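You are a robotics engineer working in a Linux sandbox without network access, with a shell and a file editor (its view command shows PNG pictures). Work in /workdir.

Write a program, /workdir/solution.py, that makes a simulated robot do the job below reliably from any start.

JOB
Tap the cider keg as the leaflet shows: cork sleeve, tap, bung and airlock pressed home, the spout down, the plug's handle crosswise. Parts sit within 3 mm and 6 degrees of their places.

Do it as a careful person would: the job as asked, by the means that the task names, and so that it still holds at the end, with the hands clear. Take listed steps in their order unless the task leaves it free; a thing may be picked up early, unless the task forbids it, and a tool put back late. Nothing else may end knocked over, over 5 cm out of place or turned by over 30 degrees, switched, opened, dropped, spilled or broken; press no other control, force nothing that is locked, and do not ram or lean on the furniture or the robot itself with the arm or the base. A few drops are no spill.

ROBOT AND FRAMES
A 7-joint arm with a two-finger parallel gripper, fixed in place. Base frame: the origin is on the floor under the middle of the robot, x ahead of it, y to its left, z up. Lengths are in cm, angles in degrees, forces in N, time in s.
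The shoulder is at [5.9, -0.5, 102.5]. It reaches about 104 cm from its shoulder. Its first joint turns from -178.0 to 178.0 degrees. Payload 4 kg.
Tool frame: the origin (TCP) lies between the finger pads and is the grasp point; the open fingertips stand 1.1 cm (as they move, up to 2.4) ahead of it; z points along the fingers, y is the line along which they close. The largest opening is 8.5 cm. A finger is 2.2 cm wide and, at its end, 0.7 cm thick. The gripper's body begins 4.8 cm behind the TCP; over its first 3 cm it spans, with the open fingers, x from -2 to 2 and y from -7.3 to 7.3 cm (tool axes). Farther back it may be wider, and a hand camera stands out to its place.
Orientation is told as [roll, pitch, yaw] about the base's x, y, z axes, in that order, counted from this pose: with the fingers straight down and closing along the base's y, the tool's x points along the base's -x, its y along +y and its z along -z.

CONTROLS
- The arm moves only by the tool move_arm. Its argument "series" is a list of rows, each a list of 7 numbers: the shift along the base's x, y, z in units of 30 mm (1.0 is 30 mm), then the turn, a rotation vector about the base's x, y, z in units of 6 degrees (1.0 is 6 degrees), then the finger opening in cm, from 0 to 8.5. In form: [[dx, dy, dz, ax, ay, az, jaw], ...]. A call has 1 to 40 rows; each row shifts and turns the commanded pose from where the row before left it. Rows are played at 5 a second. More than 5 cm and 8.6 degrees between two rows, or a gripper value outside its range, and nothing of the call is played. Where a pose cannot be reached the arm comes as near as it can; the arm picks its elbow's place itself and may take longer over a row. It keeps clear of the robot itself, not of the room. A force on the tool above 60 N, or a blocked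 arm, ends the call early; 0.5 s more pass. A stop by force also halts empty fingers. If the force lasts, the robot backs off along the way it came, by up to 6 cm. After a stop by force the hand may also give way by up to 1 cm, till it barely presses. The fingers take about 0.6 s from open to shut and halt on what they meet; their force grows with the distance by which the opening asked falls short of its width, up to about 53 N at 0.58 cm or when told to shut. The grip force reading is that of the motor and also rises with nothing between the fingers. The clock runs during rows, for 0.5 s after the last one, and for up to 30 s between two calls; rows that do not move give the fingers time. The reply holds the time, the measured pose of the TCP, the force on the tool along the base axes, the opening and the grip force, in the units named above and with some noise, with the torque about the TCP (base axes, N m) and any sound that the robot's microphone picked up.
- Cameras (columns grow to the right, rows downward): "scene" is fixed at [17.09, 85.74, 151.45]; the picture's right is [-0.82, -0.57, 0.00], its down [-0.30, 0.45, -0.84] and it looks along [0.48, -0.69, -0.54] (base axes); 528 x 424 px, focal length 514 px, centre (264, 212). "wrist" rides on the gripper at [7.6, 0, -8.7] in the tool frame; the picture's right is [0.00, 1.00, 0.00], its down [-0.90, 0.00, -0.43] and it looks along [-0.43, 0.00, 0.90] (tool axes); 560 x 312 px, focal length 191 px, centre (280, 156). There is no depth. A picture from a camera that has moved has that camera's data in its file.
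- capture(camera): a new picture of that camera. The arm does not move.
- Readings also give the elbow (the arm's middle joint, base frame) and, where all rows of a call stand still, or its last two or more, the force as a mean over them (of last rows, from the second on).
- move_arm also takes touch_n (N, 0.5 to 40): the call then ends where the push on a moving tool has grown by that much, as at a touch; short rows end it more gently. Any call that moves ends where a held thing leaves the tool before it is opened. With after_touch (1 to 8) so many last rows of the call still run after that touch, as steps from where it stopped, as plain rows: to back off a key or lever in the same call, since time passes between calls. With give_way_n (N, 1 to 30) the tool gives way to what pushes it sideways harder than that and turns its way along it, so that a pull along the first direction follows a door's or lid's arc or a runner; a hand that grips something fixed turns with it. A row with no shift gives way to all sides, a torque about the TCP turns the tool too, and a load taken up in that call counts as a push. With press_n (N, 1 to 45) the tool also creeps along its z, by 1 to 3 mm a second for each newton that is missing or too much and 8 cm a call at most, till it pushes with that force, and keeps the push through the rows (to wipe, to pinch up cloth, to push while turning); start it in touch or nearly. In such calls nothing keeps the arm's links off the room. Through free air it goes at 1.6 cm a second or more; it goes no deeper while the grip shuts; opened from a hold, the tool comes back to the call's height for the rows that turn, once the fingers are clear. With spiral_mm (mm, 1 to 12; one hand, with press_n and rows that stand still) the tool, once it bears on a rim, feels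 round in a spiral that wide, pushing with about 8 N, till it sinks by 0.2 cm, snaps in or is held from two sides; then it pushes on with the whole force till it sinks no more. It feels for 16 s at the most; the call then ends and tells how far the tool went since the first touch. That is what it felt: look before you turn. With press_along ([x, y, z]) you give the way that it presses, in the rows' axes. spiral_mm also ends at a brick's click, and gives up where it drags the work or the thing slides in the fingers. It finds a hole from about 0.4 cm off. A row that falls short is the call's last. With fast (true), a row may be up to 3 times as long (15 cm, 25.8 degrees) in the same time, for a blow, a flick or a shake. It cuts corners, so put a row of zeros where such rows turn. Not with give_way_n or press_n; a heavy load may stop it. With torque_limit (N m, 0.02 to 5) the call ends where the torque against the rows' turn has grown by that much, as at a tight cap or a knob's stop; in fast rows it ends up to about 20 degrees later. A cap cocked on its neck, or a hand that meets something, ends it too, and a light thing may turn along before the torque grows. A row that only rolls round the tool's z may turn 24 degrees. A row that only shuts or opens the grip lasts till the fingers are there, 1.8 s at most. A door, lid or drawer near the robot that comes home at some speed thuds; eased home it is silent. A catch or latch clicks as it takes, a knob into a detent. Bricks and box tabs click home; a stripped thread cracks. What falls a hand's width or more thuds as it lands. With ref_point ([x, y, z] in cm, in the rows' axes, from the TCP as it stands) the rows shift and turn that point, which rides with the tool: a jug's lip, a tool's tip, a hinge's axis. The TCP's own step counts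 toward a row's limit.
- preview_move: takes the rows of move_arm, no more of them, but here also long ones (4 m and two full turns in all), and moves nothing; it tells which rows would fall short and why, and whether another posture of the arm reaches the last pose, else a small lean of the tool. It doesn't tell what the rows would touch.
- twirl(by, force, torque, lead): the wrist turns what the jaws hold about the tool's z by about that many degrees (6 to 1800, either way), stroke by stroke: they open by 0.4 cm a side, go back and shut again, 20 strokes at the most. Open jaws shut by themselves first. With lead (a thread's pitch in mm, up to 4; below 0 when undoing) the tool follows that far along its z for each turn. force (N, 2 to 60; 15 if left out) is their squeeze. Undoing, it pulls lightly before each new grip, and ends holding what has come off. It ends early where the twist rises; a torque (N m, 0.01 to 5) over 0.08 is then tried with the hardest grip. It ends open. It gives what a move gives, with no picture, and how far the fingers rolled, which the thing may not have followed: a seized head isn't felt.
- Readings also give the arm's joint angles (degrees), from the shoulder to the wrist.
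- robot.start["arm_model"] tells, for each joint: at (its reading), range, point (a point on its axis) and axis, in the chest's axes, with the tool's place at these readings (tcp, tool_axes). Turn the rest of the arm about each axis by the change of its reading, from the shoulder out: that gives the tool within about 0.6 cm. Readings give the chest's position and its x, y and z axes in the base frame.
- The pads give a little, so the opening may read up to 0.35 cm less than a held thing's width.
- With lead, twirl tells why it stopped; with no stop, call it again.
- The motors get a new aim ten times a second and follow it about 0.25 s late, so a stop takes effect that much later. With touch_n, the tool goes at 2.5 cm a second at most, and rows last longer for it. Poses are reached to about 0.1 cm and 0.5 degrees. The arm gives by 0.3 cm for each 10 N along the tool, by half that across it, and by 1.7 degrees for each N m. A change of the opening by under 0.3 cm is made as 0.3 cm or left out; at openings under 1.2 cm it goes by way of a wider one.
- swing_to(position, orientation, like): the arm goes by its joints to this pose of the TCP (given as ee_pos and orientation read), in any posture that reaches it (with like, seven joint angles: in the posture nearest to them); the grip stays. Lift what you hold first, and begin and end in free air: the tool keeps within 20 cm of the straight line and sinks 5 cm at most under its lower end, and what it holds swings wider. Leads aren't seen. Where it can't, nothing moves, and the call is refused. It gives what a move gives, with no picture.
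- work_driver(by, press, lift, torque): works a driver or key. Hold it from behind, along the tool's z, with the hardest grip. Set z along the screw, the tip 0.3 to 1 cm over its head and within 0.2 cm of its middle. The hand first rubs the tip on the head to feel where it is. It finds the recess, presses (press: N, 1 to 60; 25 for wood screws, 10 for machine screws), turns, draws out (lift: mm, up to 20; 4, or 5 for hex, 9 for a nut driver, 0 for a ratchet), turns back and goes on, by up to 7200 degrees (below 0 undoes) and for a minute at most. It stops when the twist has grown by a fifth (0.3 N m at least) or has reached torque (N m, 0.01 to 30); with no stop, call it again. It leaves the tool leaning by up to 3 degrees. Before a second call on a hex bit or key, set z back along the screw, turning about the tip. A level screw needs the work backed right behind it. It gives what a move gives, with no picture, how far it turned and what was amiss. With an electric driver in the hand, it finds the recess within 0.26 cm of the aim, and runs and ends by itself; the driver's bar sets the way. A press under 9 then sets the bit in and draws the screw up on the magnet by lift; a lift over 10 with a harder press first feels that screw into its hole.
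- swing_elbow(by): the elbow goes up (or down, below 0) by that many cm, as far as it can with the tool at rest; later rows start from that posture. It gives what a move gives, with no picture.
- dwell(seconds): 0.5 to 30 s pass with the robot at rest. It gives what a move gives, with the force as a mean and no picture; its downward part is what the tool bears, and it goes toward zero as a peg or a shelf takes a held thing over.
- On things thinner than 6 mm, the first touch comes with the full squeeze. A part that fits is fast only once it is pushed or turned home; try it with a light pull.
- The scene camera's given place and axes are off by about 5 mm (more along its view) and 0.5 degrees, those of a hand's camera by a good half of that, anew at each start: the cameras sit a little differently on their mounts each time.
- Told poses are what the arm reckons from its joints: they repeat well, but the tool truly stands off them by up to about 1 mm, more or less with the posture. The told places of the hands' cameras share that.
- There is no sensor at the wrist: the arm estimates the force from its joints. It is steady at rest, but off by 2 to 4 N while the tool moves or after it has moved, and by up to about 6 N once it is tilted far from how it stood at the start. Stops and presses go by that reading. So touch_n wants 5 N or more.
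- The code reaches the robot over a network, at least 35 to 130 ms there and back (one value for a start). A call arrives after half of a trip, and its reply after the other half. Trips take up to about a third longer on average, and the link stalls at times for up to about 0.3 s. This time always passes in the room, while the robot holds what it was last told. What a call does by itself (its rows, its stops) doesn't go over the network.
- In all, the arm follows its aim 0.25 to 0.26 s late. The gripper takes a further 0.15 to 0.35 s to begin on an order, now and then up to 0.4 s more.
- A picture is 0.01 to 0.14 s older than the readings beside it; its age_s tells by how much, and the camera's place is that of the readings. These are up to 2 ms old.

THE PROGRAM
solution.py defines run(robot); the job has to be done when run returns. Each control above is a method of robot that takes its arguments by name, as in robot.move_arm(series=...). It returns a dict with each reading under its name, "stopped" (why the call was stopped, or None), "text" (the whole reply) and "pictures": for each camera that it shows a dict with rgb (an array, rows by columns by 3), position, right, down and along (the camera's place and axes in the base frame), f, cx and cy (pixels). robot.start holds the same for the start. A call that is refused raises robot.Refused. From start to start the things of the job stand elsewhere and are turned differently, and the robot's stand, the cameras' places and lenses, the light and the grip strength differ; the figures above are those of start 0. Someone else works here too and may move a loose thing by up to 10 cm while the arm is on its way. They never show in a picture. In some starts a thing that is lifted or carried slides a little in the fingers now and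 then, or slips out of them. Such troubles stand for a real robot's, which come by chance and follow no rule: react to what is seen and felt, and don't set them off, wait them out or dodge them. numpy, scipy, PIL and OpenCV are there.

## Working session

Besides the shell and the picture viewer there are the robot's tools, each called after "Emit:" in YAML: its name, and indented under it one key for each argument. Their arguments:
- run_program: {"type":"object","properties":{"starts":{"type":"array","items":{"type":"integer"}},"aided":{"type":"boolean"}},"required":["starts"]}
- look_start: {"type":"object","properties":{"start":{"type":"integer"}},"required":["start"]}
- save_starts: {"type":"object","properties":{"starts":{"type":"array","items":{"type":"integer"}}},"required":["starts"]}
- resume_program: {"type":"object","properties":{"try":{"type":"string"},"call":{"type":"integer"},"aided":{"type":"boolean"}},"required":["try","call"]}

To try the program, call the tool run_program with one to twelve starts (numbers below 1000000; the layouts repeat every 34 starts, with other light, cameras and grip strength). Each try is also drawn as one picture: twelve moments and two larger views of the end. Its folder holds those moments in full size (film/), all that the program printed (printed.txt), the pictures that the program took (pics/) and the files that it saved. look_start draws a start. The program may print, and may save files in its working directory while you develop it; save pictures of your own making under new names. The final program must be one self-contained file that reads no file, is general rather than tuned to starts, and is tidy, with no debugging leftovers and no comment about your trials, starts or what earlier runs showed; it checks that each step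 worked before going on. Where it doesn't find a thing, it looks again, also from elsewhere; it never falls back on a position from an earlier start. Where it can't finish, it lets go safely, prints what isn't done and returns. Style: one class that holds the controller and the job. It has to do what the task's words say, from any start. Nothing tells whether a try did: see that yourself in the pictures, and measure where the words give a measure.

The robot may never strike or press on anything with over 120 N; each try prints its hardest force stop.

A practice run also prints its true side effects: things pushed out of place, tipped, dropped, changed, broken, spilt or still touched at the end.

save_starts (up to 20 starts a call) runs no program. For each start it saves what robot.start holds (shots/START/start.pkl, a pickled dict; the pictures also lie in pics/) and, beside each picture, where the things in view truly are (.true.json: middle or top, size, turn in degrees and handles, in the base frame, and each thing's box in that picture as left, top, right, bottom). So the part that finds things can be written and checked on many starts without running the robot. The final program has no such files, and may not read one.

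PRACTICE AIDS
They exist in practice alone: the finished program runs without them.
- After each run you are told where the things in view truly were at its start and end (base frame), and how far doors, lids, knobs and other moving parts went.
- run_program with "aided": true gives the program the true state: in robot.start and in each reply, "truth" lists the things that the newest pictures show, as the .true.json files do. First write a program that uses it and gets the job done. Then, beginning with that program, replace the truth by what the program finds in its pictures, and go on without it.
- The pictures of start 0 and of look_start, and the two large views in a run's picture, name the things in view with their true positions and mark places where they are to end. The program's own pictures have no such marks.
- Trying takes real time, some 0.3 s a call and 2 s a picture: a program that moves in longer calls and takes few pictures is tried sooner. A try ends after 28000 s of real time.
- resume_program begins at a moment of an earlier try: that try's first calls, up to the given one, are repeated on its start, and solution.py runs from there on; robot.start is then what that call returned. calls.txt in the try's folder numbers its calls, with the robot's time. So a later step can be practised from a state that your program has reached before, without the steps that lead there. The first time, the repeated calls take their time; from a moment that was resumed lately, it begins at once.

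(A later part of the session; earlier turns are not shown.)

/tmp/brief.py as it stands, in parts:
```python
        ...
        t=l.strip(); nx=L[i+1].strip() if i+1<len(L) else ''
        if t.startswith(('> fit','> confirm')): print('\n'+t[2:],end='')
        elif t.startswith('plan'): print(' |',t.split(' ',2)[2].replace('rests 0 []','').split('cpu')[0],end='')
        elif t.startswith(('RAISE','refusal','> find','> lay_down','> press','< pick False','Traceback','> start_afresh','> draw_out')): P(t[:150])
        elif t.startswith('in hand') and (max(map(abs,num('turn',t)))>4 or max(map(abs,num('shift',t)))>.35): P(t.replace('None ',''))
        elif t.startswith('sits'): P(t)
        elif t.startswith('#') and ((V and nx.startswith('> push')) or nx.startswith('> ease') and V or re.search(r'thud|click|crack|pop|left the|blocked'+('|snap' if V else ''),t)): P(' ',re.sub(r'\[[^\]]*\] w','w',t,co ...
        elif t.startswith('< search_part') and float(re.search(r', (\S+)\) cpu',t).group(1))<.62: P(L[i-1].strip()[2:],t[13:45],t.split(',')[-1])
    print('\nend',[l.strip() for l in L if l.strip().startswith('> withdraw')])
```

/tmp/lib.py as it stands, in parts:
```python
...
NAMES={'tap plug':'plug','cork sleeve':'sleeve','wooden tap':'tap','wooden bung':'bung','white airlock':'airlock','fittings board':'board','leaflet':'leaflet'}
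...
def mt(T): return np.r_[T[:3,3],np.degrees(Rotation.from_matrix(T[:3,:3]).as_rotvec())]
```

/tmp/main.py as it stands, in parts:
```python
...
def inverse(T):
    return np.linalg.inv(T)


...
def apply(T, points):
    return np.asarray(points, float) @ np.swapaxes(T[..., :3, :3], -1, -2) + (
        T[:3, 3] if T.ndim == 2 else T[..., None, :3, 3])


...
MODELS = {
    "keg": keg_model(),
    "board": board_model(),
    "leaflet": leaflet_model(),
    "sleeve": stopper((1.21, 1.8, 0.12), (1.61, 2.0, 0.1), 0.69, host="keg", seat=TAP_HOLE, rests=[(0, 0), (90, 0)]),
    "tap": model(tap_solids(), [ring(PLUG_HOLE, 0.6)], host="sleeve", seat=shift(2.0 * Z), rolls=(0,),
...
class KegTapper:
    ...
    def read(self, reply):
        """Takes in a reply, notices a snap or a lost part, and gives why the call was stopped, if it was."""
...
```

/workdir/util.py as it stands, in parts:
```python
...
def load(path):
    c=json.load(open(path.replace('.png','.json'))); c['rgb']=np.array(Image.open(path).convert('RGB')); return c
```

Emit:
run_program:
  starts: [36,39,45,50,51,52,53,56,57,58,62,63]
  aided: true

```text
start 36: the program ran to its end; ended at 977 s after 596 calls; force stops 0; side effects: none; picture: runs/027_start36/film.png
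truly, at the start (base frame, cm): tap plug middle [57.7, 40.9, 76.5], turned 80.0 degrees; cork sleeve middle [33.4, 55.7, 76.4], turned -86.0 degrees; wooden tap middle [34.9, 45.8, 78.1], turned -86.0 degrees; wooden bung middle [52.6, 52.7, 75.7], turned 2.0 degrees; white airlock middle [38.6, 38.2, 75.6], turned 3.0 degrees
truly, at the end (base frame, cm): tap plug middle [32.9, 23.0, 85.5], turned 91.0 degrees; cork sleeve middle [38.9, 23.0, 84.0], turned -90.0 degrees; wooden tap middle [33.9, 23.0, 83.5], turned -90.0 degrees; wooden bung middle [49.4, 23.0, 95.9], turned 90.0 degrees; white airlock middle [49.4, 23.0, 99.3], turned -115.0 degrees
The keg is tapped.

start 39: the program ran to its end; ended at 656 s after 354 calls; force stops 0; side effects: none; picture: runs/027_start39/film.png
truly, at the start (base frame, cm): tap plug middle [49.4, 47.4, 76.5], turned 7.0 degrees; cork sleeve middle [35.0, 61.2, 76.4], turned -97.0 degrees; wooden tap middle [34.6, 51.2, 78.1], turned -97.0 degrees; wooden bung middle [25.7, 63.8, 75.8], turned 67.0 degrees; white airlock middle [44.8, 72.5, 75.6], turned 166.0 degrees
truly, at the end (base frame, cm): tap plug middle [33.0, 28.0, 85.5], turned 90.0 degrees; cork sleeve middle [38.9, 28.0, 84.0], turned -90.0 degrees; wooden tap middle [33.9, 28.0, 83.5], turned -90.0 degrees; wooden bung middle [49.4, 28.0, 96.0], turned 180.0 degrees; white airlock middle [49.3, 28.0, 99.4], turned -154.0 degrees
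The keg is tapped.

start 45: the program ran to its end; ended at 655 s after 381 calls; force stops 0; side effects: none; picture: runs/027_start45/film.png
truly, at the start (base frame, cm): tap plug middle [26.9, 49.8, 76.5], turned -18.0 degrees; cork sleeve middle [38.6, 42.1, 76.4], turned -82.0 degrees; wooden tap middle [40.8, 32.3, 78.1], turned -82.0 degrees; wooden bung middle [43.4, 52.4, 75.7], turned 130.0 degrees; white airlock middle [52.5, 31.8, 75.6], turned -177.0 degrees; fittings board middle [41.8, 36.5, 75.7], turned -82.0 degrees
truly, at the end (base frame, cm): tap plug middle [33.0, 13.0, 85.5], turned 91.0 degrees; cork sleeve middle [38.9, 13.0, 84.0], turned -90.0 degrees; wooden tap middle [33.9, 13.0, 83.5], turned -90.0 degrees; wooden bung middle [49.4, 13.0, 95.9], turned 180.0 degrees; white airlock middle [49.4, 13.0, 99.3], turned -147.0 degrees; fittings board middle [41.8, 36.5, 75.7], turned -82.0 degrees
The keg is tapped.

start 50: the program ran to its end; ended at 1461 s after 742 calls; force stops 0; side effects: none; picture: runs/027_start50/film.png
truly, at the start (base frame, cm): tap plug middle [46.0, 69.2, 76.5], turned 58.0 degrees; cork sleeve middle [43.3, 58.0, 76.4], turned -85.0 degrees; wooden tap middle [45.0, 48.1, 78.1], turned -85.0 degrees; wooden bung middle [32.5, 55.7, 75.7], turned 141.0 degrees; white airlock middle [63.6, 51.5, 75.6], turned 94.0 degrees
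truly, at the end (base frame, cm): tap plug middle [37.9, 28.0, 85.5], turned 90.0 degrees; cork sleeve middle [43.9, 28.0, 84.0], turned -90.0 degrees; wooden tap middle [38.9, 28.0, 83.5], turned -90.0 degrees; wooden bung middle [54.4, 28.0, 95.8], turned 0.0 degrees; white airlock middle [54.4, 27.9, 99.3], turned -149.0 degrees
The keg is tapped.

start 51: the program ran to its end; ended at 1749 s after 894 calls; force stops 0; side effects: none; picture: runs/027_start51/film.png
truly, at the start (base frame, cm): tap plug middle [42.3, 56.9, 76.5], turned 91.0 degrees; cork sleeve middle [38.5, 42.5, 76.4], turned -94.0 degrees; wooden tap middle [38.5, 32.5, 78.1], turned -94.0 degrees; wooden bung middle [55.4, 38.9, 75.7], turned 165.0 degrees; white airlock middle [51.9, 50.1, 75.6], turned -44.0 degrees
truly, at the end (base frame, cm): tap plug middle [37.8, 13.0, 86.4], turned -92.0 degrees; cork sleeve middle [43.9, 13.0, 84.0], turned -90.0 degrees; wooden tap middle [38.9, 13.0, 83.5], turned -90.0 degrees; wooden bung middle [55.4, 38.9, 75.7], turned 165.0 degrees; white airlock middle [51.9, 50.1, 75.6], turned -44.0 degrees
Not done: plug, bung, airlock: the plug is not to be seen.

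start 52: the program ran to its end; ended at 719 s after 385 calls; force stops 0; side effects: none; picture: runs/027_start52/film.png
truly, at the start (base frame, cm): tap plug middle [52.2, -7.6, 76.5], turned -80.0 degrees; cork sleeve middle [54.9, 19.7, 76.4], turned -89.0 degrees; wooden tap middle [55.8, 9.7, 78.1], turned -89.0 degrees; wooden bung middle [68.9, 26.4, 75.7], turned 80.0 degrees; white airlock middle [67.5, 5.0, 75.6], turned 164.0 degrees
truly, at the end (base frame, cm): tap plug middle [52.9, -12.0, 85.5], turned 90.0 degrees; cork sleeve middle [58.9, -12.0, 84.0], turned -90.0 degrees; wooden tap middle [53.9, -12.0, 83.5], turned -90.0 degrees; wooden bung middle [69.4, -12.0, 95.9], turned 90.0 degrees; white airlock middle [69.4, -12.0, 99.3], turned -143.0 degrees
The keg is tapped.

start 53: the program ran to its end; ended at 1024 s after 507 calls; force stops 0; side effects: keg cork on the floor; picture: runs/027_start53/film.png
truly, at the start (base frame, cm): tap plug middle [28.5, 40.6, 76.5], turned -71.0 degrees; cork sleeve middle [45.2, 47.2, 76.4], turned -81.0 degrees; wooden tap middle [47.5, 37.5, 78.1], turned -81.0 degrees; wooden bung middle [62.6, 48.2, 75.7], turned -35.0 degrees; white airlock middle [58.7, 39.5, 75.6], turned -174.0 degrees
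truly, at the end (base frame, cm): tap plug middle [28.5, 40.6, 76.5], turned -71.0 degrees; wooden tap middle [47.5, 37.5, 78.1], turned -81.0 degrees; wooden bung middle [62.6, 48.2, 75.7], turned -35.0 degrees; white airlock middle [58.7, 39.5, 75.6], turned -174.0 degrees
Not done: sleeve, tap, plug, bung, airlock: the sleeve is not to be seen.

start 56: the program ran to its end; ended at 1032 s after 569 calls; force stops 0; side effects: none; picture: runs/027_start56/film.png
truly, at the start (base frame, cm): tap plug middle [31.9, 44.9, 76.5], turned 126.0 degrees; cork sleeve middle [34.0, 35.4, 76.4], turned -87.0 degrees; wooden tap middle [35.4, 25.4, 78.1], turned -87.0 degrees; wooden bung middle [51.8, 32.3, 75.7], turned -21.0 degrees; white airlock middle [46.2, 39.5, 75.6], turned -80.0 degrees
truly, at the end (base frame, cm): tap plug middle [32.9, 8.0, 85.5], turned -90.0 degrees; cork sleeve middle [38.9, 8.0, 84.0], turned -90.0 degrees; wooden tap middle [33.9, 8.0, 83.5], turned -90.0 degrees; wooden bung middle [49.4, 8.0, 95.8], turned 180.0 degrees; white airlock middle [49.4, 7.9, 99.3], turned -120.0 degrees
The keg is tapped.

start 57: the program ran to its end; ended at 225 s after 116 calls; force stops 0; side effects: none; picture: runs/027_start57/film.png
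truly, at the start (base frame, cm): tap plug middle [59.0, 24.9, 76.5], turned -26.0 degrees; cork sleeve middle [34.2, 34.8, 76.4], turned -82.0 degrees; wooden tap middle [36.3, 25.0, 78.1], turned -82.0 degrees; wooden bung middle [28.9, 15.0, 75.8], turned -26.0 degrees; white airlock middle [55.7, 34.5, 75.6], turned -12.0 degrees; fittings board middle [37.3, 29.2, 75.7], turned -82.0 degrees
truly, at the end (base frame, cm): tap plug middle [59.0, 24.9, 76.5], turned -26.0 degrees; cork sleeve middle [38.9, 8.0, 84.0], turned -90.0 degrees; wooden tap middle [36.2, 24.7, 78.1], turned -82.0 degrees; wooden bung middle [28.9, 15.0, 75.8], turned -26.0 degrees; white airlock middle [55.7, 34.5, 75.6], turned -12.0 degrees; fittings board middle [37.3, 29.2, 75.7], turned -82.0 degrees
Not done: tap, plug, bung, airlock: there is no place to lay the tap down.

start 58: the program ran to its end; ended at 573 s after 313 calls; force stops 0; side effects: none; picture: runs/027_start58/film.png
truly, at the start (base frame, cm): tap plug middle [47.4, -5.1, 76.5], turned 25.0 degrees; cork sleeve middle [51.7, 24.0, 76.4], turned -90.0 degrees; wooden tap middle [52.5, 14.0, 78.1], turned -90.0 degrees; wooden bung middle [41.5, 24.8, 75.7], turned 123.0 degrees; white airlock middle [51.2, 31.8, 75.6], turned 153.0 degrees; fittings board middle [54.0, 18.0, 75.7], turned -90.0 degrees
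truly, at the end (base frame, cm): tap plug middle [48.0, -7.0, 85.5], turned -90.0 degrees; cork sleeve middle [53.9, -7.0, 84.0], turned -90.0 degrees; wooden tap middle [48.9, -7.0, 83.5], turned -90.0 degrees; wooden bung middle [64.4, -7.0, 95.9], turned 90.0 degrees; white airlock middle [64.3, -7.1, 99.3], turned 102.0 degrees; fittings board middle [54.0, 18.0, 75.7], turned -90.0 degrees
The keg is tapped.

start 62: the program ran to its end; ended at 1490 s after 816 calls; force stops 0; side effects: none; picture: runs/027_start62/film.png
truly, at the start (base frame, cm): tap plug middle [81.4, 8.2, 76.5], turned -80.0 degrees; cork sleeve middle [70.3, 5.4, 76.4], turned -139.0 degrees; wooden tap middle [63.2, -1.7, 78.1], turned -139.0 degrees; wooden bung middle [58.1, -10.0, 75.8], turned -2.0 degrees; white airlock middle [64.3, 14.3, 75.6], turned 111.0 degrees
truly, at the end (base frame, cm): tap plug middle [39.6, -7.0, 85.5], turned -134.0 degrees; cork sleeve middle [43.7, -11.2, 84.0], turned -135.0 degrees; wooden tap middle [40.2, -7.7, 83.5], turned -135.0 degrees; wooden bung middle [-3.1, -18.3, 6.4], turned 171.0 degrees; white airlock middle [64.3, 14.3, 75.6], turned 111.0 degrees
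Not done: bung, airlock: the bung is not to be seen.

start 63: the program ran to its end; ended at 829 s after 467 calls; force stops 0; side effects: none; picture: runs/027_start63/film.png
truly, at the start (base frame, cm): tap plug middle [52.2, 2.7, 76.5], turned 155.0 degrees; cork sleeve middle [48.5, 24.6, 76.4], turned -39.0 degrees; wooden tap middle [56.7, 18.9, 78.1], turned -39.0 degrees; wooden bung middle [42.1, 27.1, 75.7], turned 157.0 degrees; white airlock middle [69.1, 17.9, 75.6], turned -8.0 degrees
truly, at the end (base frame, cm): tap plug middle [60.1, -6.4, 85.5], turned 135.0 degrees; cork sleeve middle [64.2, -2.2, 84.0], turned -45.0 degrees; wooden tap middle [60.7, -5.7, 83.5], turned -45.0 degrees; wooden bung middle [71.7, 5.3, 95.9], turned 135.0 degrees; white airlock middle [71.8, 5.3, 99.3], turned -63.0 degrees
The keg is tapped.
```

```bash
cd /workdir && python - <<'EOF'
s=open('/tmp/brief.py').read()
s=s.replace("elif t.startswith('sits'): P(t)","elif t.startswith('sits') and ('-s' in sys.argv or 'True' not in t and 'bung' not in t): P(t.split(' err')[0])")
s=s.replace("elif t.startswith(('RAISE',","elif t.startswith('RAISE') and t==L[i-1].strip() or t.startswith('> press bung'): pass\n        elif t.startswith(('RAISE',")
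s=s.replace("('> fit','> confirm')","('> fit',)")
s=s.replace("elif t.startswith('< search_part')","elif V and t.startswith('< search_part')")
open('/tmp/brief.py','w').write(s)
EOF
python /tmp/brief.py '027_start5[137]' | cut -c1-210; python /tmp/brief.py '027_start62' | cut -c1-210
```

```text
===== 027_start51
fit sleeve @20 t26 | w3.2 o4.6 c2.2 z [ 0.23  0.1  -0.97]  
   in hand sleeve shift [-0.46  0.18  0.38] turn [-0.4  -4.64 -1.49] err [ 0.31  0.14 -0.23]
fit tap @62 t118 | w2.6 o4.0 c2.3 z [ 0.02  0.04 -1.  ]  
   in hand tap shift [-0.3   0.03  0.67] turn [1.06 0.74 1.54] err [-0.07  0.19  0.03]
fit plug @102 t198 | w4.0 o5.3 c0.0 z [ 0.04  0.02 -1.  ]  
   in hand plug shift [ 0.44  0.08 -0.03] turn [ 0.1   4.24 -0.61] err [-0.13  0.12 -0.09]
   in hand plug shift [ 0.29  0.02 -0.22] turn [ -0.58 -16.32   0.35] err [-0.42  0.15  0.  ]
   sits plug GONE [{'plug': np.float64(0.2564207456613842), 'wrist': np.float64(0.0), 'tap': np.float64(0.3879102479859334)}, {'plug': np.float64(0.19131352018764), 'wrist': np.float64(0.0), 'tap': np.float64(0
   > find plug @161 t295
   RAISE the plug is not to be seen
   > find plug @241 t440
   RAISE the hand cannot get at the plug
   > start_afresh @280 t516
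   > find plug @305 t561
   RAISE the camera cannot be brought there
   > start_afresh @373 t698
   > find plug @395 t734
   RAISE the camera cannot be brought there
   > start_afresh @414 t781
   > find plug @444 t833
   RAISE the hand cannot get at the plug
   > start_afresh @532 t1023
   > find plug @556 t1068
   RAISE the plug is not to be seen
   > start_afresh @646 t1247
   > find plug @673 t1293
   RAISE the plug is not to be seen
   > start_afresh @729 t1420 | w4.0 o5.3 c0.0 z [-0.12  0.1  -0.99]  
   < pick False cpu 0.1
   > find plug @757 t1482
   RAISE the plug is not to be seen
end ['> withdraw @890 t1736']

===== 027_start53
fit sleeve @29 t61 | w3.2 o4.6 c2.2 z [ 0.24  0.01 -0.97]  
     #44 w0.97 f [-0.1  0.4  1.8] the held thing left the tool; the commanded pose i thud, thud
   RAISE the sleeve has slipped out of the fingers
   > find sleeve @44 t112
     #45 w8.47 f [-0.36  0.86  1.12]  thud
   RAISE the sleeve is not to be seen
   > start_afresh @102 t224
   > find sleeve @122 t253
   RAISE the sleeve is not to be seen
   > start_afresh @171 t364
   > find sleeve @190 t392
   RAISE the sleeve is not to be seen
   > start_afresh @244 t502
   > find sleeve @264 t533
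   RAISE the sleeve is not to be seen
   > start_afresh @315 t648
   > find sleeve @335 t677
   RAISE the sleeve is not to be seen
   > start_afresh @379 t767
   > find sleeve @397 t793
   RAISE the hand cannot get at the sleeve
   > start_afresh @434 t872
   > find sleeve @456 t914
   RAISE the sleeve is not to be seen
end ['> withdraw @501 t1011']

===== 027_start57
fit sleeve @21 t32 | w3.2 o4.6 c2.2 z [ 0.19  0.16 -0.97]  
fit tap @61 t117 | w2.6 o4.0 c2.3 z [-0.    0.01 -1.  ]  
   RAISE the tap cannot be put in as it is held
   > start_afresh @78 t160
   > lay_down @79 t164
   RAISE there is no place to lay the tap down
   > start_afresh @80 t164
   > lay_down @81 t166
   RAISE there is no place to lay the tap down
   > start_afresh @82 t166
   > lay_down @83 t168
   RAISE there is no place to lay the tap down
   > start_afresh @84 t168
   > lay_down @85 t170
   RAISE there is no place to lay the tap down
   > start_afresh @86 t170
   > lay_down @87 t172
   RAISE there is no place to lay the tap down
   > start_afresh @88 t172
   > lay_down @89 t174
   RAISE there is no place to lay the tap down
   > start_afresh @90 t174
   > lay_down @91 t177
   RAISE there is no place to lay the tap down
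   > start_afresh @92 t177
   > lay_down @93 t179
   RAISE there is no place to lay the tap down
   > start_afresh @94 t179
   > lay_down @95 t181
   RAISE there is no place to lay the tap down
   > start_afresh @96 t181
   > lay_down @97 t183
   RAISE there is no place to lay the tap down
   > start_afresh @98 t183
   > lay_down @99 t185
   RAISE there is no place to lay the tap down
   > start_afresh @100 t185
   > lay_down @101 t187
   RAISE there is no place to lay the tap down
   > start_afresh @102 t187
   > lay_down @103 t190
   RAISE there is no place to lay the tap down
   > start_afresh @104 t190
   > lay_down @105 t192
   RAISE there is no place to lay the tap down
   > start_afresh @106 t192
   > lay_down @108 t194
   RAISE there is no place to lay the tap down
end ['> withdraw @92 t177']

===== 027_start62
fit sleeve @33 t68 | w3.2 o4.6 c2.2 z [ 0.18 -0.17 -0.97]  
   in hand sleeve shift [ 0.14 -0.    0.1 ] turn [0.42 4.48 0.91] err [-0.12  0.13  0.05]
fit tap @75 t158 | w2.6 o4.0 c0.4 z [ 0.17 -0.2  -0.97]  
fit plug @115 t239 | w4.0 o5.3 c0.0 z [ 0.24  0.04 -0.97]  
fit bung @161 t309 | w4.0 o5.4 c0.9 z [-0.29 -0.51 -0.81] rests 16 [-0.44  0.9   0.  ] 
   > lay_down @176 t341
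   in hand bung shift [-0.02 -0.15  0.18] turn [ 0.02 -4.87 -0.03] err [0.14 0.03 0.03] | w4.0 o5.4 c3.1 z [ 0.22 -0.45 -0.86]  
     #202 w0.00 f [ 0.6  0.1 -0.6] the held thing left the tool; the commanded pose i thud
   RAISE the bung has slipped out of the fingers
   > find bung @202 t393
     #203 w8.51 f [ 0.94  0.59 -0.11]  thud
   RAISE the bung is not to be seen
   > start_afresh @255 t486
   > find bung @279 t525
   RAISE the bung is not to be seen
   > start_afresh @340 t634
   > find bung @363 t670
   RAISE the bung is not to be seen
   > start_afresh @435 t806
   > find bung @459 t845
   RAISE the bung is not to be seen
   > start_afresh @531 t991
   > find bung @555 t1028
   RAISE the bung is not to be seen
   > start_afresh @634 t1175
   > find bung @657 t1212
   RAISE the bung is not to be seen
   > start_afresh @717 t1320
   > find bung @740 t1357
   RAISE the bung is not to be seen
end ['> withdraw @809 t1473']
```

```bash
cd /workdir && python /tmp/brief.py '027_start[34]*' | cut -c1-170; python /tmp/brief.py '027_start5[0268]' | cut -c1-170;  python /tmp/brief.py '027_start63' | cut -c1-170
```

```text
===== 027_start36
fit sleeve @23 t34 | w3.2 o4.6 c2.2 z [ 0.24 -0.06 -0.97]  
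   in hand sleeve shift [-0.49  0.12  0.52] turn [0.12 0.55 0.47] err [ 0.12  0.24 -0.24]
   in hand sleeve shift [ 0.33 -0.11 -0.45] turn [ 0.02 -0.94  0.14] err [-0.29  0.23  0.08]
fit tap @69 t133 | w2.6 o4.0 c0.4 z [ 0.26  0.06 -0.96]  
   in hand tap shift [-0.21  0.11  0.5 ] turn [ 0.83  1.31 -0.28] err [-0.16  0.12  0.06]
fit plug @108 t215 | w4.0 o5.3 c0.0 z [ 0.27 -0.06 -0.96]  
   in hand plug shift [ 0.25 -0.06 -0.47] turn [ 0.17 -3.49  0.48] err [-0.21  0.11 -0.07]
fit bung @155 t293 | w4.0 o5.4 c2.6 z [ 0.06  0.01 -1.  ]  
   in hand bung shift [ 0.43  0.03 -0.56] turn [-0.5   1.   -0.02] err [ 0.   -0.09  0.32]
   RAISE the bung does not go into its hole
   > start_afresh @307 t499
   > lay_down @308 t501
   > find bung @346 t556 | w4.0 o5.4 c2.5 z [-0.17  0.4  -0.9 ]  
   < pick False cpu 0.1
   > find bung @368 t601 | w4.0 o5.4 c2.6 z [ 0.06  0.04 -1.  ]  
   in hand bung shift [ 0.02  0.17 -0.02] turn [ 0.25  4.5  -0.04] err [-0.04  0.28 -0.16]
fit airlock @450 t736 | w3.3 o4.7 c0.4 z [ 0.28 -0.02 -0.96]  
   in hand airlock shift [-0.49  0.16  0.53] turn [ 0.02 -4.76 -0.21] err [-0.19  0.37  0.31]
end ['> withdraw @591 t964']

===== 027_start39
fit sleeve @22 t31 | w3.2 o4.6 c2.2 z [ 0.23 -0.15 -0.96]  
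   in hand sleeve shift [-0.31  0.01  0.43] turn [0.03 1.75 0.06] err [0.15 0.08 0.  ]
fit tap @69 t131 | w2.6 o4.0 c0.4 z [ 0.26  0.01 -0.96]  
fit plug @108 t212 | w4.0 o5.3 c0.0 z [ 0.04 -0.27 -0.96]  
fit bung @157 t292 | w4.0 o5.4 c3.1 z [ 0.45 -0.16 -0.88]  
fit airlock @238 t427 | w3.3 o4.7 c0.4 z [ 0.35  0.22 -0.91]  
   refusal: it found no way there; nothing moved
   refusal: it found no way there; nothing moved
   refusal: it found no way there; nothing moved
end ['> withdraw @345 t635']

===== 027_start45
fit sleeve @23 t38 | w3.2 o4.6 c2.2 z [ 0.27  0.09 -0.96]  
   in hand sleeve shift [ 0.23 -0.03  0.05] turn [-0.02  4.24 -0.  ] err [-0.13 -0.05 -0.05]
fit tap @64 t125 | w2.6 o4.0 c2.3 z [ 0. -0. -1.]  
fit plug @103 t208 | w4.0 o5.3 c0.0 z [ 0.01 -0.01 -1.  ]  
   in hand plug shift [0.15 0.12 0.41] turn [ 0.72 -0.26  0.03] err [-0.34 -0.01  0.27]
fit bung @178 t316 | w4.0 o5.4 c2.6 z [ 0.02 -0.01 -1.  ]  
fit airlock @235 t413 | w3.3 o4.0 c5.2 z [-0.44  0.22 -0.87]  
   in hand airlock shift [-0.05  0.01  0.21] turn [ 0.03 -5.39 -0.93] err [-0.12  0.14 -0.13]
   in hand airlock shift [-0.06  0.04  0.31] turn [ 0.05 -4.77  0.36] err [0.06 0.6  0.26]
   in hand airlock shift [ 0.27 -0.   -0.54] turn [-0.14  7.   -0.02] err [-0.    0.12  0.05]
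   > press airlock @312 t534
end ['> withdraw @372 t634']

===== 027_start50
fit sleeve @23 t35 | w3.2 o4.6 c2.2 z [ 0.25 -0.01 -0.97]  
fit tap @67 t134 | w2.6 o4.0 c0.4 z [ 0.26  0.05 -0.96]  
fit plug @107 t216 | w1.1 o2.5 c2.0 z [ 0.15  0.21 -0.97] rests 37 [0. 0. 1.] 
   < pick False cpu 0.1
   > find plug @123 t249 | w1.1 o2.5 c2.0 z [ 0.12  0.23 -0.97] rests 37 [0. 0. 1.] 
   < pick False cpu 0.1
   > find plug @146 t296 | w1.1 o2.5 c2.0 z [ 0.14  0.21 -0.97] rests 37 [0. 0. 1.] 
   < pick False cpu 0.1
   > find plug @167 t337 | w1.1 o2.5 c2.0 z [ 0.13  0.22 -0.97] rests 37 [0. 0. 1.] 
   < pick False cpu 0.2
   > find plug @190 t384 | w1.1 o2.5 c2.0 z [ 0.36  0.6  -0.71] rests 37 [0. 0. 1.] 
   < pick False cpu 0.1
   > find plug @217 t438 | w1.1 o2.5 c2.0 z [ 0.13  0.22 -0.97] rests 37 [0. 0. 1.] 
   < pick False cpu 0.1
   > find plug @237 t479 | w1.1 o2.5 c2.0 z [ 0.13  0.21 -0.97] rests 37 [0. 0. 1.] 
   < pick False cpu 0.3
   > find plug @261 t532 | w1.1 o2.5 c2.0 z [ 0.38  0.6  -0.71] rests 37 [0. 0. 1.] 
   < pick False cpu 0.1
   RAISE the plug could not be taken
   > find plug @289 t594 | w1.1 o2.5 c2.0 z [ 0.14  0.21 -0.97] rests 37 [0. 0. 1.] 
   < pick False cpu 0.1
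   > find plug @310 t634 | w1.1 o2.5 c2.0 z [ 0.13  0.22 -0.97] rests 37 [0. 0. 1.] 
   < pick False cpu 0.2
   > find plug @333 t684 | w1.1 o2.5 c2.4 z [ 0.47  0.72 -0.5 ] rests 37 [0. 0. 1.] 
   in hand plug shift [-0.08  0.1   0.25] turn [-0.06 -4.45  0.29] err [ 0.02 -0.27  0.01]
   > lay_down @359 t738
   in hand plug shift [-0.44 -0.06  0.26] turn [ -0.19 -13.15   0.8 ] err [-0.17  0.06 -0.07] | w4.0 o5.3 c0.0 z [-0. -0. -1.]  
   < pick False cpu 0.1
   > find plug @381 t784 | w1.1 o2.5 c2.2 z [ 0.74 -0.13 -0.66] rests 37 [0. 0. 1.] 
   in hand plug shift [-0.1   0.06  0.36] turn [ 0.78 -0.05 -0.18] err [ 0.03 -0.14 -0.13]
   > lay_down @414 t856 | w4.0 o5.3 c0.0 z [-0.11 -0.24 -0.97]  
     #439 w0.00 f [0.7 0.2 0.3] the held thing left the tool; the commanded pose i thud
   RAISE the plug has slipped out of the fingers
   > start_afresh @439 t907
   > find plug @466 t947 | w4.0 o5.3 c0.4 z [-0.04  0.21 -0.98]  
   in hand plug shift [ 0.55  0.15 -0.06] turn [0.46 5.75 0.34] err [-0.44 -0.05  0.32]
fit bung @560 t1112 | w4.0 o5.4 c2.6 z [-0.    0.03 -1.  ]  
   in hand bung shift [ 0.33  0.11 -0.69] turn [-0.05  0.81  0.05] err [ 0.08 -0.13 -0.05]
fit airlock @632 t1242 | w3.3 o4.7 c0.4 z [ 0.29  0.03 -0.96]  
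   refusal: it found no way there; nothing moved
   refusal: it found no way there; nothing moved
   refusal: it found no way there; nothing moved
   refusal: it found no way there; nothing moved
end ['> withdraw @737 t1445']

===== 027_start52
fit sleeve @20 t33 | w3.2 o4.6 c2.2 z [ 0.25 -0.06 -0.97]  
fit tap @61 t123 | w2.6 o4.0 c0.4 z [ 0.26  0.01 -0.97]  
fit plug @100 t202 | w1.1 o2.5 c2.0 z [ 0.09 -0.49 -0.87] rests 37 [0. 0. 1.] 
   < pick False cpu 0.3
   > find plug @115 t230 | w1.1 o2.5 c2.0 z [ 0.08 -0.5  -0.86] rests 37 [0. 0. 1.] 
   < pick False cpu 0.3
   > find plug @142 t277 | w1.1 o2.5 c3.3 z [ 0.09 -0.49 -0.87] rests 37 [0. 0. 1.] 
   > lay_down @168 t322
   refusal: it found no way there; nothing moved
   refusal: it found no way there; nothing moved | w4.0 o5.3 c0.0 z [ 0.24  0.07 -0.97]  
fit bung @232 t426 | w4.0 o5.4 c2.6 z [-0.01 -0.   -1.  ]  
fit airlock @288 t522 | w3.3 o4.7 c2.1 z [-0.19  0.13 -0.97]  
end ['> withdraw @378 t706']

===== 027_start56
fit sleeve @18 t29 | w3.2 o4.6 c2.2 z [ 0.23  0.11 -0.97]  
   in hand sleeve shift [-0.2   0.21  0.48] turn [-0.36  1.3  -1.32] err [ 0.07  0.14 -0.1 ]
fit tap @59 t118 | w2.6 o4.0 c2.3 z [ 0.01  0.05 -1.  ]  
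   in hand tap shift [-0.24  0.08  0.5 ] turn [0.8  0.83 0.62] err [-0.11  0.07  0.05]
fit plug @102 t208 | w4.0 o5.3 c0.0 z [ 0.01 -0.   -1.  ]  
fit bung @156 t295 | w4.0 o5.4 c2.6 z [ 0.02 -0.02 -1.  ]  
   RAISE the arm has fallen short
   > start_afresh @168 t321
   > find bung @191 t353
   RAISE the bung is not to be seen
   > start_afresh @239 t435
   > find bung @257 t464
   RAISE the bung is not to be seen
   > start_afresh @306 t548
   > find bung @324 t578
   RAISE the bung is not to be seen
   > start_afresh @390 t706 | w4.0 o5.4 c2.6 z [-0.02 -0.01 -1.  ]  
fit airlock @480 t876 | w3.3 o4.0 c5.2 z [-0.15 -0.28 -0.95]  
   in hand airlock shift [ 0.1  -0.06  0.03] turn [ 0.55  0.12 -4.47] err [-0.06 -0.21  0.02]
end ['> withdraw @562 t1019']

===== 027_start58
fit sleeve @20 t33 | w3.2 o4.6 c2.2 z [ 0.24 -0.05 -0.97]  
fit tap @66 t126 | w2.6 o4.0 c0.4 z [ 0.26  0.01 -0.97]  
fit plug @106 t214 | w4.0 o5.3 c0.0 z [ 0.29 -0.64 -0.71] rests 37 [0. 0. 1.] 
   > lay_down @121 t243 | w4.0 o5.3 c0.0 z [-0.14 -0.22 -0.97]  
fit bung @180 t338 | w4.0 o5.4 c2.6 z [-0.05 -0.01 -1.  ]  
fit airlock @228 t420 | w3.3 o4.7 c0.4 z [-0.08 -0.25 -0.97]  
end ['> withdraw @307 t560']

===== 027_start63
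fit sleeve @25 t46 | w3.2 o4.6 c2.2 z [ 0.2   0.15 -0.97]  
     #35 w0.00 f [-0.3 -1.3 -0.8] stopped in row 6: the held thing left the tool; th
   RAISE the sleeve has slipped out of the fingers
   > find sleeve @35 t92 | w3.2 o4.6 c2.2 z [ 0.12  0.21 -0.97]  
   in hand sleeve shift [-0.16  0.06  0.43] turn [-0.07  0.3   0.34] err [-0.13 -0.01 -0.16]
fit tap @135 t228 | w2.6 o4.0 c0.4 z [ 0.17  0.2  -0.96]  
fit plug @169 t298 | w4.0 o5.3 c0.0 z [ 0.11  0.22 -0.97]  
   in hand plug shift [-0.14  0.03  0.32] turn [0.01 4.65 0.11] err [-0.1  -0.04 -0.42]
fit bung @212 t366 | w4.0 o5.4 c2.7 z [ 0.23 -0.01 -0.97]  
     #225 w2.60 f [ 0.2  1.5 -2.5] stopped in row 6: the held thing left the tool; th
   RAISE the bung has slipped out of the fingers
   > find bung @225 t394 | w4.0 o5.4 c2.2 z [-0.04 -0.35 -0.94]  
   < pick False cpu 0.1
   > find bung @236 t415 | w4.0 o5.4 c2.2 z [-0.04 -0.3  -0.95]  
   < pick False cpu 0.1
   > find bung @248 t440 | w4.0 o5.4 c3.1 z [-0.28 -0.38 -0.88]  
     #332 w0.00 f [-1.6  1.5  3.8] stopped in row 2: the arm was blocked; the command
fit airlock @374 t648 | w3.3 o4.0 c6.0 z [ 0.1  -0.25 -0.96]  
end ['> withdraw @462 t820']
```

```bash
cd /workdir && sed -n '30,46p' runs/027_start53/calls.txt | cut -c1-330; grep -n "#3[0-9] \|#4[0-5] " runs/027_start53/log.txt | cut -c1-150; echo; sed -n '190,204p' runs/027_start62/calls.txt | cut -c1-300
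```

```text
30 92.7 s swing_to
31 94.3 s swing_to
32 95.9 s swing_to
33 96.0 s capture
34 97.4 s move_arm
35 99.5 s move_arm
36 100.9 s move_arm
37 102.8 s move_arm
38 103.8 s move_arm
39 106.8 s move_arm
40 106.9 s capture
41 108.3 s swing_to
42 109.6 s swing_to
43 110.9 s swing_to
44 112.2 s swing_to
45 114.1 s move_arm
46 115.8 s swing_to
34:        #33 picture wrist no 6
35:        #34 [41.63 46.98 84.1 ] w4.64 f [-0.11  0.13  1.36]   
36:        #35 [42.58 47.   80.41] w4.60 f [0.3 0.4 0.2]   
37:        #36 [43.03 46.99 78.48] w4.60 f [-0.2 -0.3  0.9]   
38:        #37 [43.   46.95 78.53] w3.19 f [ 0.09 -0.22  1.45]   
39:        #38 [42.99 46.95 78.53] w3.19 f [ 0.3  -0.29  1.78]   
40:        #39 [41.63 46.92 84.36] w3.19 f [0.6 0.1 0.1]   
41:        #40 picture wrist no 7
46:        #44 [23.47 25.96 91.19] w0.97 f [-0.1  0.4  1.8] the held thing left the tool; the commanded pose i thud, thud 
53:        #45 [23.47 25.97 91.09] w8.47 f [-0.36  0.86  1.12]  thud 

190 370.6 s swing_to
191 372.9 s swing_to
192 375.2 s swing_to
193 375.2 s capture
194 376.6 s move_arm
195 378.7 s move_arm
196 380.0 s move_arm
197 381.9 s move_arm
198 382.8 s move_arm
199 385.8 s move_arm
200 385.9 s capture
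201 391.2 s swing_to
202 393.0 s swing_to
203 394.8 s move_arm
204 396.7 s swing_to
```

```bash
cd /tmp && cat > t_d.py <<'EOF'
from lib import *
for f in sorted(glob.glob('/workdir/runs/02[67]_*/all.pkl')):
    A=pickle.load(open(f,'rb')); S=A['shots']; print(f.split('/')[-2],'mount',mt(S[-1]['mounts']['wrist']),'f %.0f'%S[1]['picture']['f'])
    cnt=0
    for j,s in enumerate(S[:-1]):
        if not s['held'] or s['camera']!='wrist': cnt=0; continue
        cnt+=1
        n=s['held']; t=[x for x in s['truth'] if NAMES[x['name']]==n]
        if not t or cnt>2: continue
        true=apply(inverse(s['tool']),t[0]['centre']); prior=apply(s['in_hand'],MODELS[n].middle)
        if cnt==1: first=true; print('   %-7s prior err'%n,prior-true,end=' ')
        else: print(' | moved',true-first,end=' ')
        if S[j+1]['in_hand'] is not None: print('post',apply(S[j+1]['in_hand'],MODELS[n].middle)-true,end='')
        if cnt==2 or S[j+1]['held']!=n: print()
EOF
python t_d.py | cut -c1-150
```

```text
026_start0 mount [-0.06 -0.11 -0.24 -0.08 -0.04 -0.03] f 191
   sleeve  prior err [ 0.02 -0.03 -0.07] post [-0.07  0.03 -0.  ] | moved [-0.01  0.03  0.1 ] post [ 0.   -0.04 -0.13]
   tap     prior err [ 0.06 -0.05 -0.11] post [-0.07  0.06 -0.  ] | moved [ 0.   -0.07  0.05] post [-0.15  0.11  0.  ]
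   plug    prior err [-0.13 -0.06  0.05] post [ 0.09  0.03 -0.1 ] | moved [-0.04 -0.13  0.04] post [ 0.04 -0.01 -0.01]
   bung    prior err [ 0.01  0.04 -0.05] post [ 0.01 -0.01  0.05] | moved [ 0.06 -0.02 -0.03] post [ 0.08 -0.03 -0.17]
   airlock prior err [ 0.07  0.08 -0.25] post [ 0.11  0.09 -0.18] | moved [0.07 0.04 0.1 ] post [ 0.09  0.05 -0.06]
026_start1 mount [ 0.5   0.11  0.21 -0.06  0.13  0.04] f 191
   sleeve  prior err [ 0.05 -0.18 -0.12] post [ 0.02 -0.23  0.06] | moved [ 0.   -0.03  0.07] post [ 0.2  -0.19 -0.03]
   tap     prior err [ 0.18 -0.03 -0.22] post [ 0.06 -0.14 -0.03] | moved [-0.04  0.   -0.03] post [ 0.11 -0.12 -0.03]
   plug    prior err [-0.27 -0.1  -0.59] post [-0.   -0.06 -0.39]
   plug    prior err [-0.07  0.06 -0.24] post [ 0.08  0.07 -0.3 ]
   plug    prior err [ 0.01  0.07 -0.13] post [-0.    0.17 -0.08] | moved [-0.08 -0.04  0.01] post [0.2  0.04 0.  ]
   plug    prior err [ 0.16  0.07 -0.16] post [ 0.15  0.05 -0.18] | moved [-0.12  0.11  0.4 ] post [ 0.3  -0.17 -0.23]
   plug    prior err [-0.01  0.05 -0.19] post [ 0.1  -0.   -0.18] | moved [ 0.06 -0.05 -0.06] post [ 0.18  0.11 -0.11]
   plug    prior err [ 0.11  0.08 -0.06] post [ 0.24  0.08 -0.15] | moved [-0.08  0.17  0.04] post [ 0.31 -0.2  -0.31]
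   bung    prior err [ 0.01  0.08 -0.  ] post [0.05 0.19 0.14] | moved [ 0.11  0.03 -0.07] post [ 0.08  0.21 -0.06]
   airlock prior err [-0.1   0.02 -0.1 ] post [-0.13  0.03 -0.06] | moved [-0.09  0.08 -0.03] post [ 0.11 -0.1  -0.24]
026_start41 mount [ 0.02  0.03  0.51  0.09 -0.26  0.15] f 191
   sleeve  prior err [ 0.19  0.05 -0.43] post [ 0.03 -0.04 -0.14] | moved [ 0.01 -0.05  0.  ] post [ 0.13 -0.02 -0.24]
   tap     prior err [ 0.26  0.03 -0.59] post [ 0.07 -0.   -0.13] | moved [-0.07 -0.   -0.03] post [0.03 0.04 0.01]
   plug    prior err [ 0.05  0.03 -0.11] post [-0.01 -0.08 -0.15] | moved [-0.07  0.08  0.02] post [-0.09  0.01  0.19]
   plug    prior err [-0.1   0.09  0.31] post [-0.09  0.09  0.09]
   plug    prior err [ 0.13 -0.05 -0.06] post [-0.   -0.07  0.03] | moved [-0.02 -0.01  0.05] post [-0.07 -0.07  0.01]
   plug    prior err [ 0.14 -0.15 -0.03] post [-0.03 -0.15  0.  ] | moved [-0.07 -0.24 -0.09] post [ 0.02  0.19 -0.01]
   plug    prior err [-0.03  0.03  0.23] post [-0.01  0.15 -0.06] | moved [0.02 0.1  0.09] post [ 0.27  0.01 -0.18]
   bung    prior err [-0.04  0.1  -0.01] post [-0.03  0.02 -0.06] | moved [-0.01  0.01 -0.02] post [ 0.14  0.07 -0.2 ]
   airlock prior err [ 0.03  0.09 -0.26] post [ 0.02  0.01 -0.01] | moved [ 0.06 -0.04  0.09] post [-0.21  0.13  0.31]
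026_start42 mount [-0.15  0.12 -0.33 -0.02  0.13 -0.22] f 191
   sleeve  prior err [0.02 0.02 0.34] post [0.12 0.04 0.07]   sleeve  prior err [-0.01  0.1   0.02] post [-0.1   0.07  0.2 ]
   sleeve  prior err [-0.21 -0.03 -0.07] post [-0.14 -0.04  0.13] | moved [-0.16 -0.01 -0.41] post [ 0.09 -0.08  0.05]
   tap     prior err [ 0.26 -0.02 -0.28] post [ 0.09 -0.07 -0.01] | moved [ 0.04 -0.07 -0.05] post [ 0.03 -0.06  0.06]
   plug    prior err [-0.19 -0.    0.08] post [-0.05  0.03 -0.05] | moved [-0.12  0.02  0.48] post [ 0.29 -0.09 -0.28]
   bung    prior err [-0.1   0.04  0.04] post [-0.17  0.11  0.19] | moved [ 0.02  0.02 -0.22] post [-0.01  0.13  0.02]
   airlock prior err [-0.04 -0.13 -0.17] post [-0.14 -0.16  0.07] | moved [-0.07 -0.15  0.1 ] post [-0.15  0.01  0.14]
027_start36 mount [ 0.27 -0.09 -0.01  0.47 -0.33 -0.04] f 191
   sleeve  prior err [ 0.4   0.13 -0.27] post [-0.08  0.25  0.25] | moved [ 0.02 -0.02  0.05] post [ 0.22  0.16 -0.26]
   tap     prior err [ 0.34  0.02 -0.6 ] post [ 0.13  0.13 -0.1 ] | moved [-0.01  0.01  0.02] post [-0.02  0.1  -0.07]
   plug    prior err [-0.28 -0.04  0.15] post [-0.54 -0.04  0.44] | moved [-0.07  0.01 -0.05] post [-0.22 -0.11  0.01]
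   bung    prior err [-0.38  0.04  0.3 ] post [-0.38  0.12  0.23] | moved [-0.02  0.09 -0.01] post [ 0.07  0.06 -0.32]
   bung    prior err [ 0.02  0.01 -0.29] post [-0.17  0.16  0.  ]
   bung    prior err [-0.2   0.04  0.2 ] post [-0.18  0.21  0.17] | moved [0.06 0.11 0.04] post [-0.15  0.04 -0.06]
   airlock prior err [ 0.2  -0.09 -0.52] post [ 0.22 -0.05 -0.23] | moved [ 0.06 -0.1  -0.05] post [-0.33  0.2   0.36]
027_start39 mount [-0.06  0.03 -0.2   0.53  0.01 -0.14] f 191
   sleeve  prior err [ 0.17  0.08 -0.41] post [-0.14  0.09  0.02] | moved [-0.04 -0.06  0.03] post [-0.05  0.16 -0.12]
   tap     prior err [ 0.12  0.05 -0.42] post [ 0.05  0.18 -0.11] | moved [ 0.01  0.05 -0.  ] post [-0.08  0.13 -0.02]
   plug    prior err [-0.19 -0.02  0.14] post [-0.15 -0.04 -0.15] | moved [-0.03  0.03  0.1 ] post [-0.1  -0.2   0.03]
   bung    prior err [ 0.02 -0.04 -0.21] post [-0.04 -0.11 -0.02] | moved [ 0.08 -0.06 -0.06] post [ 0.05  0.08 -0.15]
   airlock prior err [ 0.26 -0.    0.07] post [ 0.1  -0.   -0.01] | moved [0.   0.07 0.02] post [-0.05 -0.04  0.24]
027_start45 mount [-0.16  0.28  0.06 -0.22 -0.03 -0.07] f 191
   sleeve  prior err [-0.09  0.   -0.04] post [ 0.14 -0.03  0.01] | moved [-0.04  0.06  0.12] post [ 0.11 -0.06 -0.19]
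   tap     prior err [ 0.14 -0.07 -0.16] post [ 0.1  -0.05 -0.04] | moved [-0.03 -0.05 -0.03] post [ 0.07 -0.01  0.01]
   plug    prior err [ 0.07  0.06 -0.07] post [ 0.2  -0.08 -0.15] | moved [0.02 0.06 0.53] post [ 0.33 -0.01 -0.27]
   bung    prior err [ 0.08 -0.   -0.15] post [-0.11 -0.01  0.07] | moved [ 0.01 -0.06 -0.01] post [ 0.07  0.06 -0.17]
   airlock prior err [-0.04  0.05 -0.01] post [-0.09  0.06  0.2 ] | moved [ 0.09  0.   -0.09] post [-0.24  0.09  0.6 ]
027_start50 mount [ 0.16  0.23  0.37 -0.15  0.35  0.02] f 191
   sleeve  prior err [ 0.1  -0.06 -0.22] post [ 0.08 -0.2  -0.03] | moved [ 0.04 -0.   -0.11] post [ 0.01 -0.12 -0.01]
   tap     prior err [ 0.13 -0.06 -0.17] post [ 0.08 -0.18 -0.01] | moved [ 0.03 -0.08  0.06] post [-0.05 -0.12 -0.01]
   plug    prior err [-0.01  0.07 -0.45] post [-0.1   0.17 -0.19] | moved [-0.4   0.13  0.2 ] post [-0.14 -0.02 -0.13]
   plug    prior err [ 0.03  0.07 -0.23] post [-0.06  0.13  0.13] | moved [-0.11 -0.01 -0.05] post [ 0.07  0.19 -0.03]
   plug    prior err [ 0.06 -0.   -0.03] post [ 0.26 -0.01 -0.14]
   plug    prior err [ 0.1   0.02 -0.05] post [ 0.05 -0.06 -0.07] | moved [0.26 0.04 0.3 ] post [ 0.34  0.04 -0.43]
   bung    prior err [-0.03 -0.02  0.23] post [-0.16 -0.14  0.11] | moved [ 0.02 -0.08 -0.64] post [0.14 0.06 0.06]
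   airlock prior err [-0.04  0.02 -0.08] post [ 0.03  0.1  -0.08] | moved [-0.09  0.08  0.19] post [ 0.07 -0.12 -0.12]
027_start51 mount [-0.15 -0.    0.65  0.05 -0.01 -0.11] f 191
   sleeve  prior err [ 0.22 -0.05 -0.07] post [-0.24  0.14  0.31] | moved [-0.01  0.06  0.01] post [-0.    0.06 -0.03]
   tap     prior err [ 0.39  0.16 -0.7 ] post [ 0.09  0.18 -0.03] | moved [-0.03  0.04 -0.05] post [-0.03  0.15  0.  ]
   plug    prior err [-0.3   0.    0.38] post [-0.41  0.03  0.22] | moved [-0.1  -0.01  0.08] post [0.13 0.12 0.1 ]
027_start52 mount [ 0.44 -0.25  0.14  0.26 -0.11  0.07] f 191
   sleeve  prior err [-0.   -0.05 -0.05] post [-0.01  0.06 -0.01] | moved [-0.07 -0.05 -0.01] post [ 0.08  0.07 -0.09]
   tap     prior err [ 0.05 -0.01  0.03] post [-0.01  0.12  0.06] | moved [-0.02 -0.01  0.03] post [-0.03  0.14  0.09]
   plug    prior err [ 0.01 -0.02 -0.09] post [ 0.06 -0.01 -0.  ] | moved [ 0.06 -0.04  0.03] post [0.24 0.02 0.08]
   plug    prior err [ 0.15 -0.01 -0.12] post [ 0.25 -0.09 -0.15] | moved [ 0.13 -0.02  0.01] post [ 0.01 -0.09 -0.06]
   bung    prior err [-0.04  0.02  0.02] post [-0.03 -0.11  0.06] | moved [-0.06  0.02  0.02] post [-0.03 -0.04 -0.07]
   airlock prior err [ 0.11 -0.02 -0.24] post [ 0.22 -0.09 -0.1 ] | moved [ 0.02 -0.02  0.05] post [ 0.09 -0.08  0.02]
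027_start53 mount [ 0.01  0.15  0.21 -0.12 -0.07 -0.31] f 191
   sleeve  prior err [-0.12  0.09 -0.23] post [-0.17  0.07 -0.06]
027_start56 mount [ 0.03 -0.2  -0.68  0.06 -0.12 -0.37] f 191
   sleeve  prior err [ 0.15 -0.09 -0.36] post [-0.05  0.13  0.12] | moved [-0.02  0.   -0.06] post [ 0.22  0.07 -0.07]
   tap     prior err [ 0.35  0.   -0.55] post [ 0.11  0.08 -0.05] | moved [ 0.   -0.08 -0.04] post [ 0.02  0.12 -0.  ]
   plug    prior err [-0.21 -0.03  0.33] post [-0.14  0.31  0.03] | moved [-0.03 -0.03 -0.01] post [0.02 0.13 0.05]
   bung    prior err [-0.11 -0.   -0.08] post [-0.05  0.02  0.08] | moved [-0.05  0.01  0.01] post [0.1  0.28 0.24]
   airlock prior err [0.05 0.21 0.02] post [0.15 0.16 0.05] | moved [ 0.02 -0.01 -0.  ] post [-0.15  0.08  0.22]
027_start57 mount [-0.23  0.08  0.21 -0.39  0.07 -0.18] f 191
   sleeve  prior err [ 0.23 -0.03  0.19] post [ 0.12 -0.12  0.09] | moved [-0.08 -0.    0.09] post [ 0.22 -0.19 -0.09]
   tap     prior err [ 0.27  0.04 -0.27] post [ 0.18 -0.04 -0.04]027_start58 mount [ 0.22 -0.12  0.04  0.29 -0.37 -0.1 ] f 191
   sleeve  prior err [-0.09 -0.06 -0.1 ] post [-0.16  0.07  0.11] | moved [-0.03  0.02 -0.04] post [-0.08 -0.05  0.02]
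   tap     prior err [ 0.07 -0.1  -0.06] post [-0.07 -0.02  0.04] | moved [-0.   -0.07 -0.03] post [-0.08  0.07  0.14]
   plug    prior err [-0.1  -0.03  0.24] post [-0.09  0.09  0.07] | moved [-0.13  0.02  0.08] post [ 0.09 -0.02 -0.08]
   plug    prior err [ 0.09 -0.07 -0.12] post [ 0.07 -0.1  -0.02] | moved [ 0.04 -0.07  0.01] post [ 0.08 -0.04  0.22]
   bung    prior err [-0.04  0.08  0.02] post [0.13 0.04 0.  ] | moved [-0.03  0.04  0.02] post [ 0.14 -0.04 -0.09]
   airlock prior err [ 0.22  0.05 -0.19] post [ 0.23  0.15 -0.17] | moved [-0.01  0.02 -0.09] post [ 0.19 -0.07 -0.05]
027_start62 mount [-0.32  0.12 -0.03 -0.45  0.25  0.04] f 191
   sleeve  prior err [ 0.02 -0.   -0.19] post [ 0.16 -0.   -0.09] | moved [ 0.07 -0.04 -0.07] post [ 0.07 -0.02 -0.06]
   tap     prior err [ 0.09 -0.04 -0.21] post [ 0.08 -0.   -0.04] | moved [ 0.08 -0.02  0.02] post [-0.06  0.02  0.05]
   plug    prior err [ 0.12 -0.08  0.05] post [ 0.23 -0.13 -0.13] | moved [ 0.06 -0.1   0.05] post [ 0.1  -0.13 -0.15]
   bung    prior err [ 0.18 -0.08 -0.14] post [ 0.2  -0.09 -0.24] | moved [ 0.16 -0.1  -0.02] post [ 0.03 -0.14 -0.03]
   bung    prior err [ 0.01  0.04 -0.14] post [ 0.04 -0.05 -0.  ]
027_start63 mount [-0.32 -0.39  0.25 -0.07  0.11 -0.36] f 191
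   sleeve  prior err [ 0.04 -0.14 -0.3 ] post [-0.13 -0.09  0.13] | moved [-0.02 -0.03 -0.15] post [-0.16 -0.02  0.24]
   tap     prior err [ 0.02 -0.12 -0.22] post [-0.01 -0.05 -0.08] | moved [-0.04 -0.01  0.01] post [-0.    0.03 -0.07]
   plug    prior err [-0.16 -0.05  0.08] post [-0.07 -0.04 -0.02] | moved [-0.01  0.03 -0.08] post [-0.2  -0.04  0.38]
   bung    prior err [ 0.03 -0.11 -0.25] post [ 0.11 -0.17 -0.02] | moved [-0.07 -0.07 -0.01] post [-0.02 -0.08  0.12]
   airlock prior err [-0.07 -0.05 -0.28] post [-0.   -0.08 -0.18] | moved [-0.06  0.03 -0.27] post [ 0.16 -0.08 -0.01]
```

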